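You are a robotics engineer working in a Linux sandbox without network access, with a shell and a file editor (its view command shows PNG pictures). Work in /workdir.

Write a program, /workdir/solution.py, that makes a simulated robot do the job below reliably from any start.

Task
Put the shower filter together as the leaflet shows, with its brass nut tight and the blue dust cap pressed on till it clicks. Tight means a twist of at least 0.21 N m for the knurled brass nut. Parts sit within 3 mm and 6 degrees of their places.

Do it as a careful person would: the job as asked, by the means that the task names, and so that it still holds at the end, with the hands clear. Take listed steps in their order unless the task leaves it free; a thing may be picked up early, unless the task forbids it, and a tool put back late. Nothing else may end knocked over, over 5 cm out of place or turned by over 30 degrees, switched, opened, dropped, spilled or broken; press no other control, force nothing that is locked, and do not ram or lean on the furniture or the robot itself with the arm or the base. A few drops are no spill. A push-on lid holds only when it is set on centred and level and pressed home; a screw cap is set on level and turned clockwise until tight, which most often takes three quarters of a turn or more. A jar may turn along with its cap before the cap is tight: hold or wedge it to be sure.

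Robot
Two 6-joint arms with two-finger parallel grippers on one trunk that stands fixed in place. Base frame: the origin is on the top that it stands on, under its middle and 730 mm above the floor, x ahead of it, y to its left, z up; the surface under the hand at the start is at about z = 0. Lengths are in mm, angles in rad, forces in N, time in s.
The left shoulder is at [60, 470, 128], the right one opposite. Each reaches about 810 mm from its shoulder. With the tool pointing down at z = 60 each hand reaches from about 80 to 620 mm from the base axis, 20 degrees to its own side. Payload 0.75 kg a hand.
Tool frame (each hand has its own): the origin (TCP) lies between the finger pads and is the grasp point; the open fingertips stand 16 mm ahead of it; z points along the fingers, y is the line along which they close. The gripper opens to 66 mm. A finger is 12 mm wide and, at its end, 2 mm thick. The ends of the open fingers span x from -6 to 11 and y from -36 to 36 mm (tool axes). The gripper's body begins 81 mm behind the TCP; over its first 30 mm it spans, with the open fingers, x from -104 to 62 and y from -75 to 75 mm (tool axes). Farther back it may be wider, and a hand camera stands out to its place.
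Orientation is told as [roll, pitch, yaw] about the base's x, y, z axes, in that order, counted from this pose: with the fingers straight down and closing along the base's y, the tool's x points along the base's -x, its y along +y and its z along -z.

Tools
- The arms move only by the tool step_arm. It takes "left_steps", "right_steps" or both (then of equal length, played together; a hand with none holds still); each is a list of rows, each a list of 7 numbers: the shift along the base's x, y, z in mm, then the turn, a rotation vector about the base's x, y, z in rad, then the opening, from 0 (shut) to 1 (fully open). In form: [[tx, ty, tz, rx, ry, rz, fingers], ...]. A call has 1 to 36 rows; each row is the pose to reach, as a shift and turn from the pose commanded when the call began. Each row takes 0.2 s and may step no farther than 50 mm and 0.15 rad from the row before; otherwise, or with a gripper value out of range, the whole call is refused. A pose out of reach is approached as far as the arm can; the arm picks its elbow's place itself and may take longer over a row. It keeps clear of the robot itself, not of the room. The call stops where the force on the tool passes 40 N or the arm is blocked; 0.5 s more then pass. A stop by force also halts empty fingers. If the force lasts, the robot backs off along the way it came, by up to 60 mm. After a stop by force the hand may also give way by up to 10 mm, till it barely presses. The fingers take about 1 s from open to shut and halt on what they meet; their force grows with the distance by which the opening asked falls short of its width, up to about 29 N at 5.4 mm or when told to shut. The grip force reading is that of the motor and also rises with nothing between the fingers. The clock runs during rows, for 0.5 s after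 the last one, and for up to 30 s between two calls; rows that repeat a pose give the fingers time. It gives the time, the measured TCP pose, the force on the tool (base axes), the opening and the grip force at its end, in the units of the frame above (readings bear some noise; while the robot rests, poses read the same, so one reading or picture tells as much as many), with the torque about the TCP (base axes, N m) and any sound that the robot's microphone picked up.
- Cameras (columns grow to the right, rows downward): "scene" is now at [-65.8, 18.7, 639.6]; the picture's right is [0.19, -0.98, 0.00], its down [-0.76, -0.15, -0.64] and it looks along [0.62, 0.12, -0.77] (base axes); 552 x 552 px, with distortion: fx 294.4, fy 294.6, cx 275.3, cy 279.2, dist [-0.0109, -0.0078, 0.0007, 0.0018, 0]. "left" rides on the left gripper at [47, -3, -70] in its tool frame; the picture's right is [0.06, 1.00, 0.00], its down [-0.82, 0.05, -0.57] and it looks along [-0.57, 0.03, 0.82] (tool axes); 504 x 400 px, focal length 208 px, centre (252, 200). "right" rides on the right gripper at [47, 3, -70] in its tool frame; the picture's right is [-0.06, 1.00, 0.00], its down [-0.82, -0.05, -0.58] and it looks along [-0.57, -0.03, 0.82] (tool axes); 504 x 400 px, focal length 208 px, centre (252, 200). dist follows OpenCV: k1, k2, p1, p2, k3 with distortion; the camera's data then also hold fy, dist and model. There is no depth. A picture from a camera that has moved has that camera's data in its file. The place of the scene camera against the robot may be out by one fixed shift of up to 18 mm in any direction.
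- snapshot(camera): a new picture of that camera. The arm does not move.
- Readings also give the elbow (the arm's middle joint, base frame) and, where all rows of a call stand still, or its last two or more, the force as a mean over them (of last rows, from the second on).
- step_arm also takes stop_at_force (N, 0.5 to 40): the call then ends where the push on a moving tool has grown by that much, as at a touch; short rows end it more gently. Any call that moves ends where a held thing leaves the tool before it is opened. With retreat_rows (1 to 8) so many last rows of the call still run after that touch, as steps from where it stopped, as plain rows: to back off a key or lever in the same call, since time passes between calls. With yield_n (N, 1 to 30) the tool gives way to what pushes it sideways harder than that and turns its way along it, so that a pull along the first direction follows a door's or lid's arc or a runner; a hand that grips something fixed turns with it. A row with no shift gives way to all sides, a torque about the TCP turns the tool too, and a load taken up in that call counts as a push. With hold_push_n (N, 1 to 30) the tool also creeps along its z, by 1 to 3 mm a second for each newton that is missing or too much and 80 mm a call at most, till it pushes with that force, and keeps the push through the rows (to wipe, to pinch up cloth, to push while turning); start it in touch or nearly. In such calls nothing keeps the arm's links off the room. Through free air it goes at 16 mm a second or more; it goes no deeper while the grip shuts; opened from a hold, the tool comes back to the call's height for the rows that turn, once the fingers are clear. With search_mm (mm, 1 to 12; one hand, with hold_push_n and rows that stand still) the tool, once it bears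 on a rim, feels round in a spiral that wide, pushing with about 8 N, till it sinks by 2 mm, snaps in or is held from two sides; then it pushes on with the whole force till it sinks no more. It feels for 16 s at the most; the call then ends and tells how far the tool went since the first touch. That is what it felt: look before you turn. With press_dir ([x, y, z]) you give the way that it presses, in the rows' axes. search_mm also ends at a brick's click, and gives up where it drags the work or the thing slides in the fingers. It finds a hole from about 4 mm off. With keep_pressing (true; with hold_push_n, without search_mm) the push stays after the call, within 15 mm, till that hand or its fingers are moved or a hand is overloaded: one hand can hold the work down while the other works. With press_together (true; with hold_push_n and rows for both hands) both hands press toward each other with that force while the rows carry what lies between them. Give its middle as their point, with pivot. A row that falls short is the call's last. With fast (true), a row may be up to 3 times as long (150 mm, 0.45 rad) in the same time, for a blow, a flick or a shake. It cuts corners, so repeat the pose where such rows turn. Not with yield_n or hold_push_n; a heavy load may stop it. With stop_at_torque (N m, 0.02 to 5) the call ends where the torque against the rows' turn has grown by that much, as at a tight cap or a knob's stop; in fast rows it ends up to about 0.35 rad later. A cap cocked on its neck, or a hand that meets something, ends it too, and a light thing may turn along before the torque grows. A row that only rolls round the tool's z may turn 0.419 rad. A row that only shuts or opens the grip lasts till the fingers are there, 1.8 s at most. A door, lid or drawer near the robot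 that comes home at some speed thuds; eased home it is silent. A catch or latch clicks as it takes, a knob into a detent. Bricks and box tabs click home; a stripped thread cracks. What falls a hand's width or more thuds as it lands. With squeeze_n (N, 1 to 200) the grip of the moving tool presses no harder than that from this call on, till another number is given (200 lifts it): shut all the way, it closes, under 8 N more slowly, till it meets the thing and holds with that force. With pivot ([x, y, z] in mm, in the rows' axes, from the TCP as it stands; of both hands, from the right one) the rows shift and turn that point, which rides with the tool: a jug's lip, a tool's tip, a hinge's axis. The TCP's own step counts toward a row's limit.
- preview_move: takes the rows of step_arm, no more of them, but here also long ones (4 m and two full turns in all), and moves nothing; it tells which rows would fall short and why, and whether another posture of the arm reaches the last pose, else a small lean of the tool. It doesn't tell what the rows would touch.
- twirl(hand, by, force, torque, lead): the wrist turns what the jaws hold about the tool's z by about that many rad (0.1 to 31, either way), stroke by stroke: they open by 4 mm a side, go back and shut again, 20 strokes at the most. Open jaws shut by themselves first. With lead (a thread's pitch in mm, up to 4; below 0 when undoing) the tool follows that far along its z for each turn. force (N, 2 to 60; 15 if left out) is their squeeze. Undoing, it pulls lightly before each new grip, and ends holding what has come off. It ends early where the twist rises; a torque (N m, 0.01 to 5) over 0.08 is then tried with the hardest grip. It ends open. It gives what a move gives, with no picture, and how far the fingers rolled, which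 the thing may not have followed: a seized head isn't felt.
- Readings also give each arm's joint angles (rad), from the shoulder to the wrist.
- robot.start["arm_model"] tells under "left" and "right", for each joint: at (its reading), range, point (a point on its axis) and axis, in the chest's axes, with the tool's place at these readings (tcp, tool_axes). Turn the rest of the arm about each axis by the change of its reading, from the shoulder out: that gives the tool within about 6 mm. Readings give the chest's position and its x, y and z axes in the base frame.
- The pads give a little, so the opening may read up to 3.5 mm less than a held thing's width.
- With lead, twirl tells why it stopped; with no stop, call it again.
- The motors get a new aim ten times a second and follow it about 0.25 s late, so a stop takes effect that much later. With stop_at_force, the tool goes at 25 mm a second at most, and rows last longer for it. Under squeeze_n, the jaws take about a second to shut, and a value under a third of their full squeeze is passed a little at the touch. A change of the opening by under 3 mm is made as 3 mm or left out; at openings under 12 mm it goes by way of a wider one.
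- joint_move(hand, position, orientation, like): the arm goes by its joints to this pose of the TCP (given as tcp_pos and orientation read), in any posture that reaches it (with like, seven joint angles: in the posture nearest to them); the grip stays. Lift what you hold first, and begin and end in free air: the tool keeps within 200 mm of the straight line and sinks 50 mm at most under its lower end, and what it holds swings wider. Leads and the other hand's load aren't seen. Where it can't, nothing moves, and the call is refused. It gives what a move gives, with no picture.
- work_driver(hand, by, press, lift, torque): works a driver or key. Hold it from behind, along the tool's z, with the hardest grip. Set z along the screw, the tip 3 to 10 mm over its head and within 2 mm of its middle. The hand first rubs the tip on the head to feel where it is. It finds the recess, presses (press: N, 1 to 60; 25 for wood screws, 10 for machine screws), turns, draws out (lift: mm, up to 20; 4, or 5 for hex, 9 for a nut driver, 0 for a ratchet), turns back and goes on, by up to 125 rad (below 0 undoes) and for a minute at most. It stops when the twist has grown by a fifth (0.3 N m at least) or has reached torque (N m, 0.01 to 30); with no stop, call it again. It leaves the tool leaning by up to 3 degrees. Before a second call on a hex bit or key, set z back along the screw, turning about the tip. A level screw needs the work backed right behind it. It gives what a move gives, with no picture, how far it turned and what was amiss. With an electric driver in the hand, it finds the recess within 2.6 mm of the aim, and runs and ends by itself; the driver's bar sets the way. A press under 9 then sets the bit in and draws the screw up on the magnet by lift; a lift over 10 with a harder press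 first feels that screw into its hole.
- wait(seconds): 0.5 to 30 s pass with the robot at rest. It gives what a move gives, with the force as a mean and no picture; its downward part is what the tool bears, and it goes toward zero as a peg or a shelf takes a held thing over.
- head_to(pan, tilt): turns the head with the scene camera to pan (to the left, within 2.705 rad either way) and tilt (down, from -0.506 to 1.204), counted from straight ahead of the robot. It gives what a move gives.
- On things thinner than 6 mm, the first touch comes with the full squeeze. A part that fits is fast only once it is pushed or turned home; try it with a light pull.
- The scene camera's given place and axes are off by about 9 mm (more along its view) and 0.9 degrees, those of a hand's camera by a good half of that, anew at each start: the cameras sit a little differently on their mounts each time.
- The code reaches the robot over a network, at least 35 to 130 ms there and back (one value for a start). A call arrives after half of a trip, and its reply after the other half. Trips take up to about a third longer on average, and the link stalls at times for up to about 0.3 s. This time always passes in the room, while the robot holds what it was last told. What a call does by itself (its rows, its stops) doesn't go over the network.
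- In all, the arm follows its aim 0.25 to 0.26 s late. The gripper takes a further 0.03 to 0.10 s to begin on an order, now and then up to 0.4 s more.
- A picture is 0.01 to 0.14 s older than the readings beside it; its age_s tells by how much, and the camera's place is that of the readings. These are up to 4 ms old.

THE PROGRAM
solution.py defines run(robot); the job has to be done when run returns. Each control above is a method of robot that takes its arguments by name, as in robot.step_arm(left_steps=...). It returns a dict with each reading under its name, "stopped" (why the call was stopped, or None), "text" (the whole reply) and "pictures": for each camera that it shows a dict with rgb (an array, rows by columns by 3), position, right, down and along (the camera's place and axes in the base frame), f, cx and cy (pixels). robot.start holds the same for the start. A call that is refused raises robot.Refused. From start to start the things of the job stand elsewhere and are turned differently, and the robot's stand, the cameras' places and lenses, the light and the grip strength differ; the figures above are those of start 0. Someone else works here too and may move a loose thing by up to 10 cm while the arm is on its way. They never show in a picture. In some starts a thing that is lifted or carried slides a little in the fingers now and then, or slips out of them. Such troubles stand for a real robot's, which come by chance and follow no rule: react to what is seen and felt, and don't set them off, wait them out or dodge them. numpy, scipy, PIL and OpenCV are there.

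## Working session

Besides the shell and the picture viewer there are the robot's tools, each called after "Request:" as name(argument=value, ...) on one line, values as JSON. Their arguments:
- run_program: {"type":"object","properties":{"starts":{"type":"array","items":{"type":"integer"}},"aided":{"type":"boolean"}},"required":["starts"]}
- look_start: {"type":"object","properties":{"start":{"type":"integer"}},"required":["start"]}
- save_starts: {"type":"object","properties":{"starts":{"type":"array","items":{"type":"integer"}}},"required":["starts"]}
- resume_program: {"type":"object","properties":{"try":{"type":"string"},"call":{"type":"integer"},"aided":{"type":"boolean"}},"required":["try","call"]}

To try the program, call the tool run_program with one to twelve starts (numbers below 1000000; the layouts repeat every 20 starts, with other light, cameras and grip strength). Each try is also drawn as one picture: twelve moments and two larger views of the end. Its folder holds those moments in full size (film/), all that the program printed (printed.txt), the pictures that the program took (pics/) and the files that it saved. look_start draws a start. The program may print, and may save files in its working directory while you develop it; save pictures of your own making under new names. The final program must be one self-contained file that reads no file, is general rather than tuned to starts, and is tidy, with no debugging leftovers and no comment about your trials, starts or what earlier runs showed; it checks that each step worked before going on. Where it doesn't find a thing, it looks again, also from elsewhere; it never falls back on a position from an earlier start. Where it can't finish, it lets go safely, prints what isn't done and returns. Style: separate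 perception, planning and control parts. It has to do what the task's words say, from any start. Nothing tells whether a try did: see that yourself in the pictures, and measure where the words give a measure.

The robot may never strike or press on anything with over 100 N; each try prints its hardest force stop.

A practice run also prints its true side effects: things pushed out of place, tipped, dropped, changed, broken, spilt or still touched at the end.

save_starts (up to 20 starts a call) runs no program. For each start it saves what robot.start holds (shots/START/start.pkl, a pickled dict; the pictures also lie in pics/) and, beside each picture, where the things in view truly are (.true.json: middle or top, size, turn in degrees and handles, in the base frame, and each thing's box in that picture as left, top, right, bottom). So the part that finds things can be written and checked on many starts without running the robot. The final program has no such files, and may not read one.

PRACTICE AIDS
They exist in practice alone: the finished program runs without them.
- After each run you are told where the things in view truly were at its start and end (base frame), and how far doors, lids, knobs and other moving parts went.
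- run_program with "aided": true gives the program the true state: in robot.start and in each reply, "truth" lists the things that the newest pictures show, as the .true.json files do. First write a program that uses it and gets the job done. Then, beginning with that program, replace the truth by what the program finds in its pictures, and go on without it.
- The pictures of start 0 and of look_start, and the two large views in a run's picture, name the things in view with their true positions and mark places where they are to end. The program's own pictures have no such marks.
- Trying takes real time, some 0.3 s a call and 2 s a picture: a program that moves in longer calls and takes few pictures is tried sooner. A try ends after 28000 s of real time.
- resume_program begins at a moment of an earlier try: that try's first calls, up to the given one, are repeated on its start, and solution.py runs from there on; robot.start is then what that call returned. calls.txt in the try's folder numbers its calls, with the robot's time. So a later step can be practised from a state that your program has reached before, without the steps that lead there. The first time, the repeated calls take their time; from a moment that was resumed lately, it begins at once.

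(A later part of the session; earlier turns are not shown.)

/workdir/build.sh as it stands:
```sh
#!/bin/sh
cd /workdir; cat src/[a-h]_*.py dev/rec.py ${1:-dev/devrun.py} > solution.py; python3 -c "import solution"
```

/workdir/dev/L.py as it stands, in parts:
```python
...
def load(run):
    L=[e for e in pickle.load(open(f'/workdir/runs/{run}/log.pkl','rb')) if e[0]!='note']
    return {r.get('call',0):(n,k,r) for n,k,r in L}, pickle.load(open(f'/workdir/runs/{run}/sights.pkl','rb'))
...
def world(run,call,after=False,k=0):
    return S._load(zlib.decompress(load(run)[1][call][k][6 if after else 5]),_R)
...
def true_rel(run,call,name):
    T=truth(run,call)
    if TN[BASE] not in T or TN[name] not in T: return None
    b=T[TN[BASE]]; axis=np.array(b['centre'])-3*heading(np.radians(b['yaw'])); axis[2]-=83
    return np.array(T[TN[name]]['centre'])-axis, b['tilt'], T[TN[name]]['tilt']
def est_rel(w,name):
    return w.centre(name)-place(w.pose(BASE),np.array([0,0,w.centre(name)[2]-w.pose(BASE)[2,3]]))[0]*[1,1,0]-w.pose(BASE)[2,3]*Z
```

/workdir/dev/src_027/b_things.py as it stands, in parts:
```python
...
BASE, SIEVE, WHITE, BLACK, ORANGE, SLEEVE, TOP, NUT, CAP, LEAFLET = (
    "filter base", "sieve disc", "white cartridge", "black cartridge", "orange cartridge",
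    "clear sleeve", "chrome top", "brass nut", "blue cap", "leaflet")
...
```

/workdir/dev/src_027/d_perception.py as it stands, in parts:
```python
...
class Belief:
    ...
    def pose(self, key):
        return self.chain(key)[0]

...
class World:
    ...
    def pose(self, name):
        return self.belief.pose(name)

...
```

Request:
run_program(starts=[20,21,22,23,24,25,27,30,32,36,37,38], aided=true)

```text
start 20: the program ran to its end; ended at 275 s after 109 calls; force stops 0; side effects: none; picture: runs/027_start20/film.png
truly, at the start (base frame, mm): filter base middle [277.0, 132.0, 83.0], turned -42.0 degrees; sieve disc middle [346.0, 417.0, 13.0], turned -20.0 degrees; white felt cartridge middle [252.0, 271.0, 12.0], turned 4.0 degrees; black carbon cartridge middle [304.0, 503.0, 20.0], turned 168.0 degrees; orange mineral cartridge middle [372.0, 339.0, 20.0], turned 165.0 degrees; clear filter sleeve middle [438.0, -222.0, 51.0], turned 45.0 degrees; chrome filter top middle [391.0, -18.0, 18.0], turned -18.0 degrees; knurled brass nut middle [259.0, -46.0, 14.0], turned -64.0 degrees; blue dust cap middle [318.0, -247.0, 8.0], turned -60.0 degrees; cartridge board middle [324.0, 420.0, 4.0], turned -103.0 degrees; shower filter leaflet middle [586.0, 103.0, 133.0], turned -97.0 degrees; housing board middle [338.0, -113.0, 4.0], turned -81.0 degrees
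truly, at the end (base frame, mm): filter base middle [277.0, 132.0, 83.0], turned -42.0 degrees; sieve disc middle [254.0, 164.0, 31.0], turned -147.0 degrees; white felt cartridge middle [252.0, 271.0, 12.0], turned 4.0 degrees; orange mineral cartridge middle [372.0, 339.0, 20.0], turned 165.0 degrees; clear filter sleeve middle [438.0, -222.0, 51.0], turned 45.0 degrees; chrome filter top middle [391.0, -18.0, 18.0], turned -18.0 degrees; knurled brass nut middle [259.0, -46.0, 14.0], turned -64.0 degrees; blue dust cap middle [318.0, -247.0, 8.0], turned -60.0 degrees; cartridge board middle [324.0, 420.0, 4.0], turned -103.0 degrees; housing board middle [338.0, -113.0, 4.0], turned -81.0 degrees
Gave up: neither hand can take the sieve disc where it is. Not done: put the sieve disc on; put the white cartridge on; put the black cartridge on; put the orange cartridge on; put the clear sleeve on; put the chrome top on; put the brass nut on; tighten the nut; let go of the nut; press the cap on.
37:sieve disc slipped out of the left hand 57:sieve disc lies otherwise than it seemed 61:" 65:" 68:sieve disc doesn't show where it was 80:her hand can take the sieve disc where it is 96:sieve disc doesn't show where it was 108:her hand can take the sieve disc where it is cpu 39

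start 21: the program ran to its end; ended at 1676 s after 813 calls; force stops 0; side effects: sf cap on the floor; picture: runs/027_start21/film.png
truly, at the start (base frame, mm): filter base middle [335.0, 15.0, 83.0], turned -131.0 degrees; sieve disc middle [343.0, 329.0, 13.0], turned -118.0 degrees; white felt cartridge middle [271.0, 177.0, 12.0], turned 13.0 degrees; black carbon cartridge middle [253.0, 369.0, 20.0], turned 173.0 degrees; orange mineral cartridge middle [398.0, 213.0, 20.0], turned 94.0 degrees; clear filter sleeve middle [333.0, -162.0, 55.0], turned 140.0 degrees; chrome filter top middle [430.0, -118.0, 14.0], turned 159.0 degrees; knurled brass nut middle [454.0, -213.0, 6.0], turned 124.0 degrees; blue dust cap middle [217.0, -249.0, 8.0], turned -94.0 degrees; cartridge board middle [323.0, 298.0, 4.0], turned -96.0 degrees; housing board middle [335.0, -230.0, 4.0], turned -90.0 degrees; shower filter leaflet middle [592.0, 73.0, 133.0], turned -90.0 degrees
truly, at the end (base frame, mm): filter base middle [337.0, 18.0, 83.0], turned -133.0 degrees; sieve disc middle [339.0, 20.0, 44.0], turned -136.0 degrees; white felt cartridge middle [339.0, 20.0, 61.0], turned 11.0 degrees; black carbon cartridge middle [339.0, 20.0, 85.0], turned -169.0 degrees; orange mineral cartridge middle [339.0, 20.0, 109.0], turned 160.0 degrees; clear filter sleeve middle [339.0, 20.0, 81.0], turned -11.0 degrees; chrome filter top middle [339.0, 20.0, 132.0], turned -98.0 degrees; knurled brass nut middle [339.0, 20.0, 148.0], turned 178.0 degrees; cartridge board middle [323.0, 298.0, 4.0], turned -96.0 degrees; housing board middle [335.0, -230.0, 4.0], turned -90.0 degrees
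The nut is tight: it bore a twist of 0.45 N m.
Gave up: the blue cap is nowhere to be seen. Not done: press the cap on.
109:black cartridge slipped out of the left hand 161:orange cartridge slipped out of the left hand 237:clear sleeve slipped out of the right hand 290:chrome top slipped out of the right hand 319:chrome top lies otherwise than it seemed 322:chrome top doesn't show where it was 478:left arm was stopped (stopped in row 27 (left hand): the tor 512:" 643:blue cap slipped out of the right hand 668:blue cap is nowhere to be seen 692:" 716:" 740:" 764:" 788:" 812:" cpu 166

start 22: the program ran to its end; ended at 237 s after 107 calls; force stops 0; side effects: none; picture: runs/027_start22/film.png
truly, at the start (base frame, mm): filter base middle [376.0, 46.0, 83.0], turned 99.0 degrees; sieve disc middle [384.0, 391.0, 13.0], turned -148.0 degrees; white felt cartridge middle [269.0, 247.0, 20.0], turned -36.0 degrees; black carbon cartridge middle [257.0, 342.0, 20.0], turned -155.0 degrees; orange mineral cartridge middle [407.0, 234.0, 20.0], turned 37.0 degrees; clear filter sleeve middle [391.0, -401.0, 27.0], turned -174.0 degrees; chrome filter top middle [249.0, -191.0, 18.0], turned 9.0 degrees; knurled brass nut middle [363.0, -107.0, 6.0], turned 163.0 degrees; blue dust cap middle [194.0, -271.0, 8.0], turned -7.0 degrees; housing board middle [334.0, -250.0, 4.0], turned -87.0 degrees; cartridge board middle [332.0, 323.0, 4.0], turned -87.0 degrees; shower filter leaflet middle [616.0, 24.0, 133.0], turned -91.0 degrees
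truly, at the end (base frame, mm): 
Gave up: the sieve disc doesn't show where it was. Not done: put the sieve disc on; put the white cartridge on; put the black cartridge on; put the orange cartridge on; put the clear sleeve on; put the chrome top on; put the brass nut on; tighten the nut; let go of the nut; press the cap on.
40:sieve disc slipped out of the left hand 52:sieve disc doesn't show where it was 61:" 70:" 79:" 87:" 96:" 104:" cpu 40

start 23: the program ran to its end; ended at 1161 s after 560 calls; force stops 0; side effects: none; picture: runs/027_start23/film.png
truly, at the start (base frame, mm): filter base middle [145.0, 7.0, 83.0], turned 121.0 degrees; sieve disc middle [216.0, 204.0, 13.0], turned 106.0 degrees; white felt cartridge middle [141.0, 208.0, 20.0], turned -32.0 degrees; black carbon cartridge middle [151.0, 330.0, 20.0], turned 68.0 degrees; orange mineral cartridge middle [338.0, 260.0, 18.0], turned -97.0 degrees; clear filter sleeve middle [343.0, -380.0, 51.0], turned 19.0 degrees; chrome filter top middle [310.0, -165.0, 14.0], turned 32.0 degrees; knurled brass nut middle [112.0, -181.0, 6.0], turned 19.0 degrees; blue dust cap middle [183.0, -410.0, 8.0], turned 24.0 degrees; shower filter leaflet middle [491.0, -9.0, 133.0], turned -97.0 degrees; cartridge board middle [235.0, 240.0, 4.0], turned -90.0 degrees; housing board middle [235.0, -280.0, 4.0], turned -90.0 degrees
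truly, at the end (base frame, mm): filter base middle [145.0, 7.0, 83.0], turned 121.0 degrees; sieve disc middle [146.0, 5.0, 44.0], turned 101.0 degrees; white felt cartridge middle [146.0, 4.0, 61.0], turned -45.0 degrees; black carbon cartridge middle [146.0, 5.0, 85.0], turned 132.0 degrees; orange mineral cartridge middle [146.0, 5.0, 109.0], turned 163.0 degrees; clear filter sleeve middle [146.0, 5.0, 81.0], turned -152.0 degrees; chrome filter top middle [146.0, 5.0, 132.0], turned 21.0 degrees; knurled brass nut middle [146.0, 4.0, 148.0], turned 4.0 degrees; blue dust cap middle [146.0, 4.0, 165.0], turned -20.0 degrees; housing board middle [235.0, -280.0, 4.0], turned -90.0 degrees; cartridge board middle [235.0, 240.0, 4.0], turned -90.0 degrees
The nut is tight: it bore a twist of 0.40 N m.
The cap has clicked home.
134:orange cartridge slipped out of the left hand 189:clear sleeve slipped out of the right hand cpu 118

start 24: the program ran to its end; ended at 278 s after 120 calls; force stops 0; side effects: none; picture: runs/027_start24/film.png
truly, at the start (base frame, mm): filter base middle [332.0, 15.0, 83.0], turned 123.0 degrees; sieve disc middle [362.0, 409.0, 11.0], turned 136.0 degrees; white felt cartridge middle [450.0, 294.0, 12.0], turned -35.0 degrees; black carbon cartridge middle [264.0, 406.0, 20.0], turned 6.0 degrees; orange mineral cartridge middle [333.0, 165.0, 12.0], turned -5.0 degrees; clear filter sleeve middle [382.0, -359.0, 51.0], turned -156.0 degrees; chrome filter top middle [391.0, -136.0, 18.0], turned 23.0 degrees; knurled brass nut middle [406.0, -276.0, 14.0], turned -153.0 degrees; blue dust cap middle [315.0, -324.0, 16.0], turned 172.0 degrees; housing board middle [334.0, -237.0, 4.0], turned -83.0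 degrees; cartridge board middle [326.0, 307.0, 4.0], turned -95.0 degrees; shower filter leaflet middle [588.0, -20.0, 133.0], turned -92.0 degrees
truly, at the end (base frame, mm): 
Gave up: the sieve disc doesn't show where it was. Not done: put the sieve disc on; put the white cartridge on; put the black cartridge on; put the orange cartridge on; put the clear sleeve on; put the chrome top on; put the brass nut on; tighten the nut; let go of the nut; press the cap on.
56:sieve disc slipped out of the left hand 67:sieve disc doesn't show where it was 77:" 88:" 97:" 104:sieve disc lies otherwise than it seemed 110:sieve disc doesn't show where it was 118:" cpu 45

start 25: the program ran to its end; ended at 527 s after 196 calls; force stops 0; side effects: none; picture: runs/027_start25/film.png
truly, at the start (base frame, mm): filter base middle [314.0, 119.0, 83.0], turned -77.0 degrees; sieve disc middle [257.0, 444.0, 11.0], turned 124.0 degrees; white felt cartridge middle [359.0, 282.0, 20.0], turned 53.0 degrees; black carbon cartridge middle [263.0, 367.0, 20.0], turned -36.0 degrees; orange mineral cartridge middle [264.0, 237.0, 18.0], turned -43.0 degrees; clear filter sleeve middle [400.0, -275.0, 51.0], turned 77.0 degrees; chrome filter top middle [390.0, -57.0, 14.0], turned -156.0 degrees; knurled brass nut middle [278.0, -298.0, 6.0], turned -20.0 degrees; blue dust cap middle [118.0, -260.0, 8.0], turned -142.0 degrees; shower filter leaflet middle [545.0, 102.0, 133.0], turned -89.0 degrees; cartridge board middle [285.0, 340.0, 4.0], turned -90.0 degrees; housing board middle [284.0, -161.0, 4.0], turned -93.0 degrees
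truly, at the end (base frame, mm): filter base middle [314.0, 119.0, 83.0], turned -77.0 degrees; sieve disc middle [314.0, 121.0, 44.0], turned 50.0 degrees; white felt cartridge middle [314.0, 122.0, 61.0], turned 33.0 degrees; black carbon cartridge middle [171.0, 545.0, 21.0], turned 8.0 degrees; orange mineral cartridge middle [264.0, 237.0, 18.0], turned -43.0 degrees; clear filter sleeve middle [400.0, -275.0, 51.0], turned 77.0 degrees; chrome filter top middle [390.0, -57.0, 14.0], turned -156.0 degrees; knurled brass nut middle [278.0, -298.0, 6.0], turned -20.0 degrees; blue dust cap middle [118.0, -260.0, 8.0], turned -142.0 degrees; cartridge board middle [285.0, 340.0, 4.0], turned -90.0 degrees; housing board middle [284.0, -161.0, 4.0], turned -93.0 degrees
Gave up: the black cartridge doesn't show where it was. Not done: put the black cartridge on; put the orange cartridge on; put the clear sleeve on; put the chrome top on; put the brass nut on; tighten the nut; let go of the nut; press the cap on.
36:sieve disc slipped out of the left hand 128:black cartridge slipped out of the left hand 139:black cartridge doesn't show where it was 148:" 157:" 166:" 176:her hand can take the black cartridge where it is 186:black cartridge doesn't show where it was 195:" cpu 77

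start 27: the program ran to its end; ended at 1513 s after 761 calls; force stops 0; side effects: none; picture: runs/027_start27/film.png
truly, at the start (base frame, mm): filter base middle [298.0, -59.0, 83.0], turned -12.0 degrees; sieve disc middle [297.0, 305.0, 5.0], turned -175.0 degrees; white felt cartridge middle [330.0, 64.0, 18.0], turned -134.0 degrees; black carbon cartridge middle [328.0, 210.0, 20.0], turned -124.0 degrees; orange mineral cartridge middle [430.0, 204.0, 19.0], turned -132.0 degrees; clear filter sleeve middle [381.0, -429.0, 55.0], turned 92.0 degrees; chrome filter top middle [406.0, -247.0, 18.0], turned 23.0 degrees; knurled brass nut middle [311.0, -291.0, 14.0], turned -60.0 degrees; blue dust cap middle [199.0, -413.0, 8.0], turned -17.0 degrees; cartridge board middle [334.0, 167.0, 4.0], turned -82.0 degrees; shower filter leaflet middle [596.0, -83.0, 133.0], turned -92.0 degrees; housing board middle [365.0, -330.0, 4.0], turned -101.0 degrees
truly, at the end (base frame, mm): filter base middle [298.0, -60.0, 83.0], turned -14.0 degrees; sieve disc middle [296.0, -59.0, 44.0], turned 96.0 degrees; white felt cartridge middle [296.0, -59.0, 61.0], turned -85.0 degrees; black carbon cartridge middle [296.0, -59.0, 85.0], turned -174.0 degrees; orange mineral cartridge middle [296.0, -59.0, 109.0], turned 140.0 degrees; clear filter sleeve middle [295.0, -60.0, 81.0], turned 145.0 degrees; chrome filter top middle [295.0, -59.0, 132.0], turned 96.0 degrees; knurled brass nut middle [295.0, -59.0, 148.0], turned -51.0 degrees; blue dust cap middle [295.0, -59.0, 165.0], turned -84.0 degrees; housing board middle [365.0, -330.0, 4.0], turned -101.0 degrees; cartridge board middle [334.0, 167.0, 4.0], turned -82.0 degrees
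The nut is tight: it bore a twist of 0.39 N m.
The cap has clicked home.
63:white cartridge slipped out of the right hand 332:chrome top slipped out of the right hand 341:chrome top lies otherwise than it seemed 344:" 403:brass nut slipped out of the right hand 670:blue cap slipped out of the right hand 698:blue cap lies otherwise than it seemed 704:blue cap doesn't show where it was 712:" 718:blue cap lies otherwise than it seemed cpu 168

start 30: the program ran to its end; ended at 1340 s after 632 calls; force stops 0; side effects: none; picture: runs/027_start30/film.png
truly, at the start (base frame, mm): filter base middle [243.0, 132.0, 83.0], turned 4.0 degrees; sieve disc middle [263.0, 319.0, 13.0], turned -147.0 degrees; white felt cartridge middle [328.0, 226.0, 16.0], turned 151.0 degrees; black carbon cartridge middle [224.0, 458.0, 12.0], turned -29.0 degrees; orange mineral cartridge middle [409.0, 284.0, 12.0], turned 83.0 degrees; clear filter sleeve middle [231.0, -113.0, 55.0], turned 83.0 degrees; chrome filter top middle [410.0, -188.0, 15.0], turned 106.0 degrees; knurled brass nut middle [345.0, -147.0, 14.0], turned -30.0 degrees; blue dust cap middle [175.0, -198.0, 8.0], turned -12.0 degrees; shower filter leaflet middle [557.0, 131.0, 133.0], turned -90.0 degrees; cartridge board middle [285.0, 340.0, 4.0], turned -90.0 degrees; housing board middle [303.0, -183.0, 4.0], turned -88.0 degrees
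truly, at the end (base frame, mm): filter base middle [244.0, 131.0, 83.0], turned 1.0 degrees; sieve disc middle [241.0, 131.0, 44.0], turned 139.0 degrees; white felt cartridge middle [241.0, 131.0, 61.0], turned 139.0 degrees; black carbon cartridge middle [242.0, 131.0, 85.0], turned -135.0 degrees; orange mineral cartridge middle [242.0, 131.0, 109.0], turned 146.0 degrees; clear filter sleeve middle [241.0, 132.0, 81.0], turned 104.0 degrees; chrome filter top middle [241.0, 131.0, 132.0], turned -163.0 degrees; knurled brass nut middle [241.0, 131.0, 148.0], turned -108.0 degrees; blue dust cap middle [236.0, 24.0, 10.0], turned 119.0 degrees; cartridge board middle [285.0, 340.0, 4.0], turned -90.0 degrees; housing board middle [303.0, -183.0, 4.0], turned -88.0 degrees
The nut is tight: it bore a twist of 0.39 N m.
Gave up: the blue cap lies otherwise than it seemed. Not done: press the cap on.
20:sieve disc lies otherwise than it seemed 32:sieve disc slipped out of the left hand 84:white cartridge slipped out of the left hand 130:black cartridge slipped out of the left hand 139:black cartridge lies otherwise than it seemed 151:black cartridge slipped out of the left hand 299:chrome top slipped out of the right hand 552:blue cap slipped out of the right hand 564:blue cap doesn't show where it was 573:" 580:blue cap lies otherwise than it seemed 608:blue cap doesn't show where it was 619:" 625:blue cap lies otherwise than it seemed 630:" cpu 151

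start 32: the program ran to its end; ended at 1311 s after 675 calls; force stops 0; side effects: none; picture: runs/027_start32/film.png
truly, at the start (base frame, mm): filter base middle [330.0, 117.0, 83.0], turned 78.0 degrees; sieve disc middle [343.0, 445.0, 13.0], turned 118.0 degrees; white felt cartridge middle [191.0, 397.0, 18.0], turned 33.0 degrees; black carbon cartridge middle [314.0, 365.0, 20.0], turned -103.0 degrees; orange mineral cartridge middle [347.0, 262.0, 19.0], turned 93.0 degrees; clear filter sleeve middle [222.0, -74.0, 51.0], turned 126.0 degrees; chrome filter top middle [382.0, -112.0, 18.0], turned 49.0 degrees; knurled brass nut middle [378.0, -235.0, 14.0], turned -61.0 degrees; blue dust cap middle [259.0, -197.0, 16.0], turned -21.0 degrees; cartridge board middle [292.0, 364.0, 4.0], turned -91.0 degrees; housing board middle [313.0, -178.0, 4.0], turned -79.0 degrees; shower filter leaflet middle [557.0, 107.0, 133.0], turned -94.0 degrees
truly, at the end (base frame, mm): filter base middle [330.0, 118.0, 83.0], turned 79.0 degrees; sieve disc middle [330.0, 115.0, 44.0], turned 44.0 degrees; white felt cartridge middle [329.0, 115.0, 61.0], turned 31.0 degrees; black carbon cartridge middle [329.0, 115.0, 85.0], turned -138.0 degrees; orange mineral cartridge middle [329.0, 115.0, 109.0], turned 98.0 degrees; clear filter sleeve middle [329.0, 115.0, 81.0], turned 144.0 degrees; chrome filter top middle [330.0, 115.0, 132.0], turned 46.0 degrees; knurled brass nut middle [329.0, 115.0, 148.0], turned 148.0 degrees; blue dust cap middle [329.0, 115.0, 165.0], turned -74.0 degrees; cartridge board middle [292.0, 364.0, 4.0], turned -91.0 degrees; housing board middle [313.0, -178.0, 4.0], turned -79.0 degrees
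The nut is tight: it bore a twist of 0.38 N m.
The cap has clicked home.
72:white cartridge slipped out of the left hand 274:chrome top slipped out of the left hand 593:blue cap slipped out of the right hand cpu 147

start 36: the program ran to its end; ended at 1526 s after 781 calls; force stops 0; side effects: none; picture: runs/027_start36/film.png
truly, at the start (base frame, mm): filter base middle [249.0, -51.0, 83.0], turned 111.0 degrees; sieve disc middle [275.0, 328.0, 13.0], turned 45.0 degrees; white felt cartridge middle [356.0, 268.0, 20.0], turned -102.0 degrees; black carbon cartridge middle [167.0, 272.0, 20.0], turned 3.0 degrees; orange mineral cartridge middle [295.0, 184.0, 20.0], turned -176.0 degrees; clear filter sleeve middle [248.0, -352.0, 51.0], turned -87.0 degrees; chrome filter top middle [359.0, -167.0, 16.0], turned -93.0 degrees; knurled brass nut middle [114.0, -137.0, 6.0], turned 74.0 degrees; blue dust cap middle [98.0, -248.0, 8.0], turned -103.0 degrees; housing board middle [252.0, -229.0, 4.0], turned -94.0 degrees; shower filter leaflet middle [515.0, 6.0, 133.0], turned -88.0 degrees; cartridge board middle [262.0, 257.0, 4.0], turned -76.0 degrees
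truly, at the end (base frame, mm): filter base middle [249.0, -49.0, 83.0], turned 109.0 degrees; sieve disc middle [250.0, -52.0, 44.0], turned -35.0 degrees; white felt cartridge middle [250.0, -53.0, 61.0], turned 96.0 degrees; black carbon cartridge middle [250.0, -52.0, 85.0], turned 115.0 degrees; orange mineral cartridge middle [250.0, -52.0, 109.0], turned 162.0 degrees; clear filter sleeve middle [249.0, -53.0, 81.0], turned 45.0 degrees; chrome filter top middle [250.0, -53.0, 132.0], turned 38.0 degrees; knurled brass nut middle [250.0, -52.0, 148.0], turned 35.0 degrees; blue dust cap middle [250.0, -52.0, 165.0], turned -130.0 degrees; cartridge board middle [262.0, 257.0, 4.0], turned -76.0 degrees; housing board middle [252.0, -229.0, 4.0], turned -94.0 degrees
The nut is tight: it bore a twist of 0.40 N m.
The cap has clicked home.
66:white cartridge slipped out of the left hand 144:black cartridge slipped out of the left hand 199:orange cartridge slipped out of the left hand 239:clear sleeve lies otherwise than it seemed 243:" 256:clear sleeve slipped out of the right hand 318:chrome top slipped out of the right hand 396:brass nut slipped out of the right hand cpu 160

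start 37: the program ran to its end; ended at 1336 s after 665 calls; force stops 0; side effects: none; picture: runs/027_start37/film.png
truly, at the start (base frame, mm): filter base middle [376.0, 53.0, 83.0], turned 149.0 degrees; sieve disc middle [282.0, 370.0, 13.0], turned -154.0 degrees; white felt cartridge middle [439.0, 243.0, 16.0], turned 19.0 degrees; black carbon cartridge middle [263.0, 266.0, 20.0], turned -60.0 degrees; orange mineral cartridge middle [344.0, 218.0, 20.0], turned 2.0 degrees; clear filter sleeve middle [453.0, -344.0, 51.0], turned -173.0 degrees; chrome filter top middle [342.0, -161.0, 18.0], turned -158.0 degrees; knurled brass nut middle [260.0, -161.0, 12.0], turned 108.0 degrees; blue dust cap middle [308.0, -257.0, 16.0], turned -67.0 degrees; housing board middle [335.0, -251.0, 4.0], turned -82.0 degrees; cartridge board middle [324.0, 292.0, 4.0], turned -90.0 degrees; shower filter leaflet middle [604.0, 28.0, 133.0], turned -89.0 degrees
truly, at the end (base frame, mm): filter base middle [381.0, 54.0, 83.0], turned 145.0 degrees; white felt cartridge middle [383.0, 52.0, 61.0], turned -40.0 degrees; black carbon cartridge middle [384.0, 52.0, 85.0], turned 28.0 degrees; orange mineral cartridge middle [384.0, 52.0, 109.0], turned 94.0 degrees; clear filter sleeve middle [383.0, 53.0, 81.0], turned -128.0 degrees; chrome filter top middle [383.0, 53.0, 133.0], turned 72.0 degrees; knurled brass nut middle [412.0, 92.0, 13.0], turned 127.0 degrees; blue dust cap middle [309.0, -259.0, 16.0], turned -66.0 degrees; cartridge board middle [324.0, 292.0, 4.0], turned -90.0 degrees; housing board middle [336.0, -253.0, 4.0], turned -81.0 degrees
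Gave up: the brass nut doesn't show where it should be. Not done: tighten the nut; let go of the nut; press the cap on.
120:black cartridge slipped out of the left hand 180:orange cartridge slipped out of the left hand 300:clear sleeve doesn't slide on 373:brass nut slipped out of the left hand 396:" 466:brass nut has slid in the fingers 540:left arm was stopped (stopped in row 4 (left hand): the torq 542:brass nut doesn't show where it should be 576:" 592:" 605:" 619:" 633:" 647:" 660:" cpu 157

start 38: the program ran to its end; ended at 1498 s after 801 calls; force stops 0; side effects: none; picture: runs/027_start38/film.png
truly, at the start (base frame, mm): filter base middle [229.0, 46.0, 83.0], turned -147.0 degrees; sieve disc middle [331.0, 454.0, 13.0], turned 27.0 degrees; white felt cartridge middle [298.0, 271.0, 20.0], turned 76.0 degrees; black carbon cartridge middle [227.0, 418.0, 20.0], turned 19.0 degrees; orange mineral cartridge middle [373.0, 217.0, 12.0], turned 39.0 degrees; clear filter sleeve middle [390.0, -264.0, 51.0], turned -158.0 degrees; chrome filter top middle [340.0, -109.0, 18.0], turned -163.0 degrees; knurled brass nut middle [220.0, -138.0, 14.0], turned 25.0 degrees; blue dust cap middle [151.0, -228.0, 8.0], turned -37.0 degrees; housing board middle [289.0, -185.0, 4.0], turned -106.0 degrees; shower filter leaflet middle [556.0, 54.0, 133.0], turned -90.0 degrees; cartridge board middle [281.0, 360.0, 4.0], turned -85.0 degrees
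truly, at the end (base frame, mm): filter base middle [230.0, 47.0, 83.0], turned -145.0 degrees; sieve disc middle [233.0, 48.0, 44.0], turned -38.0 degrees; white felt cartridge middle [233.0, 49.0, 61.0], turned 42.0 degrees; black carbon cartridge middle [233.0, 49.0, 85.0], turned 79.0 degrees; orange mineral cartridge middle [232.0, 49.0, 109.0], turned 56.0 degrees; clear filter sleeve middle [232.0, 49.0, 81.0], turned -107.0 degrees; chrome filter top middle [233.0, 49.0, 132.0], turned -161.0 degrees; knurled brass nut middle [233.0, 49.0, 148.0], turned 25.0 degrees; blue dust cap middle [233.0, 49.0, 165.0], turned -21.0 degrees; cartridge board middle [282.0, 360.0, 4.0], turned -85.0 degrees; housing board middle [289.0, -185.0, 4.0], turned -106.0 degrees
The nut is tight: it bore a twist of 0.41 N m.
The cap has clicked home.
34:sieve disc slipped out of the left hand 122:black cartridge slipped out of the left hand 131:black cartridge lies otherwise than it seemed 265:chrome top slipped out of the right hand cpu 143
```

```bash
cd /workdir && ./build.sh && cd dev && sed -n '/\[396\]/,/\[576\]/p' ../runs/027_start37/trace.txt | cut -c1-130 | head -70; python3 - <<'EOF'
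from L import *
C,Sg=load('027_start37')
for k in sorted(Sg):
    if 440<k<545:
        r=true_rel('027_start37',k,NUT);w=world('027_start37',k,1)
        if r: print(k,Sg[k][0][0][0],r[0].round(),r[2],est_rel(w,NUT).round(1),round(np.degrees(np.arccos(w.pose(NUT)[2,2]))),end=' | ')
EOF
```

```text
[396] TROUBLE the brass nut slipped out of the left hand
[397] > mount brass nut
[397] > fetch brass nut
[401] > study brass nut right
[403]    study True
[412]    fetch right 29.2 lean 46 grip [ 9.9 -0.1 13.6]
[412] > thread brass nut right
[418] > enter brass nut 166.0
[418] > align brass nut 166.0
[427]    align 2 [0. 0.] [ 0.9 -0.6  9.7  0.5 -2.4 -0.5]
[430]    slack brass nut
[433] > align brass nut 166.0
[460]    align 2 [0. 0.] [0.7 0.1 6.3 0.1 6.6 0.2]
[466] > align brass nut 166.0
[466] TROUBLE the brass nut has slid in the fingers
[467] > mount brass nut
[467] > thread brass nut right
[472] > enter brass nut 166.0
[472] > align brass nut 166.0
[499]    align 2 [0. 0.] [ 0.5 -0.4  9.9  0.2 -2.1  1.3]
[502]    enter [  0.2   0.7 158.9]
[502] > release_height brass nut right
[502]    release_height 0
[505] > seated brass nut
[507]    seated brass nut True [-0.1  0.2 -9.9]
[507] > tighten
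[507] > hold_base right
[517]    press 18 [3.9, 3.2, 20.4] 
[519] > grip_nut left 0.7
[530]    grip_nut 0.7 0.1 28.6 32.7 -0.04 0.05 0.09 0.11 0.04 0.06 0.06 0.10 0.03
[540] TROUBLE the left arm was stopped (stopped in row 4 (left hand): the torque grew by the amount asked; the commanded pose is n
[541] > pull_nut left
[541] > grip_nut left 2.5
[542] TROUBLE the brass nut doesn't show where it should be
[544] > tighten
[544] > hold_base right
[548]    slack filter base
[552]    press 18 [1.5, 0.5, 20.4] 
[554] > grip_nut left 0.7
[562]    grip_nut 0.7 0.1 27.7 33.3 0.03 0.03 0.03 0.08 0.04 0.07 0.00 0.04 0.01 0.01 -0.03 0.00
[575] > pull_nut left
[575] > grip_nut left 2.5
[576] TROUBLE the brass nut doesn't show where it should be
441 l [ -1.  -2. 180.] 177 [ -0.9  -1.7 178.4] 7 | 442 r [ -1.  -2. 180.] 177 [ -0.8  -1.7 178.3] 7 | 450 l [  0.  -2. 179.] 177 [ -0.   -1.5 177.5] 7 | 451 r [  0.  -2. 179.] 177 [  0.   -1.6 177.4] 7 | 459 l [ -1.  -2. 180.] 178 [ -0.3  -1.3 178.2] 7 | 460 r [ -1.  -2. 180.] 178 [ -0.3  -1.4 178.2] 7 | 462 l [  0.  -2. 172.] 177 [ -0.1   0.1 171. ] 6 | 463 r [  0.  -2. 172.] 177 [ -0.1  -0.2 170.9] 7 | 465 l [ -1.  -2. 176.] 177 [ -1.   -1.  174.2] 8 | 466 r [ -1.  -2. 176.] 177 [ -0.9  -0.6 174.2] 8 | 471 l [ -1.  -0. 193.] 170 [ -1.8  -0.2 191.3] 1 | 472 r [ -1.  -0. 193.] 170 [ -1.7  -0.3 191.3] 1 | 480 l [  1.  -0. 183.] 169 [  0.1   0.3 181.8] 1 | 481 r [  1.  -0. 183.] 169 [  0.2   0.1 181.8] 1 | 489 l [  0.  -0. 183.] 169 [ -0.2  -0.8 181.5] 2 | 490 r [  0.  -0. 183.] 169 [ -0.1  -0.9 181.5] 2 | 498 l [  0.  -0. 183.] 168 [ -0.5  -0.2 181.8] 2 | 499 r [  0.  -0. 183.] 168 [ -0.4  -0.3 181.8] 2 | 501 l [  0.   2. 165.] 168 [ -0.4   0.7 164.8] 5 | 502 r [  0.   2. 165.] 168 [ -0.5   1.1 164.9] 6 | 507 l [  0.   1. 148.] 180 [ -0.2  -0.1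 148.4] 1 | 512 r [  0.   1. 148.] 180 [ -0.2  -0.1 148.4] 1 | 520 l [  0.   1. 148.] 180 [ -0.3   0.  148.8] 1 | 522 l [  0.   1. 148.] 180 [ -0.3  -0.  148.4] 1 | 542 l [  1.  -0. 148.] 180 [ -0.3  -0.  148.4] 1 | 
```

```bash
cd /workdir; ls; wc -l src/*
```

```text
build.sh
dev
pics
runs
shots
solution.py
src
start0
    99 src/a_geometry.py
   185 src/b_things.py
   117 src/c_robot.py
   682 src/d_perception.py
   397 src/e_planning.py
   194 src/f_control.py
   428 src/g_job.py
    12 src/h_main.py
  2114 total
```

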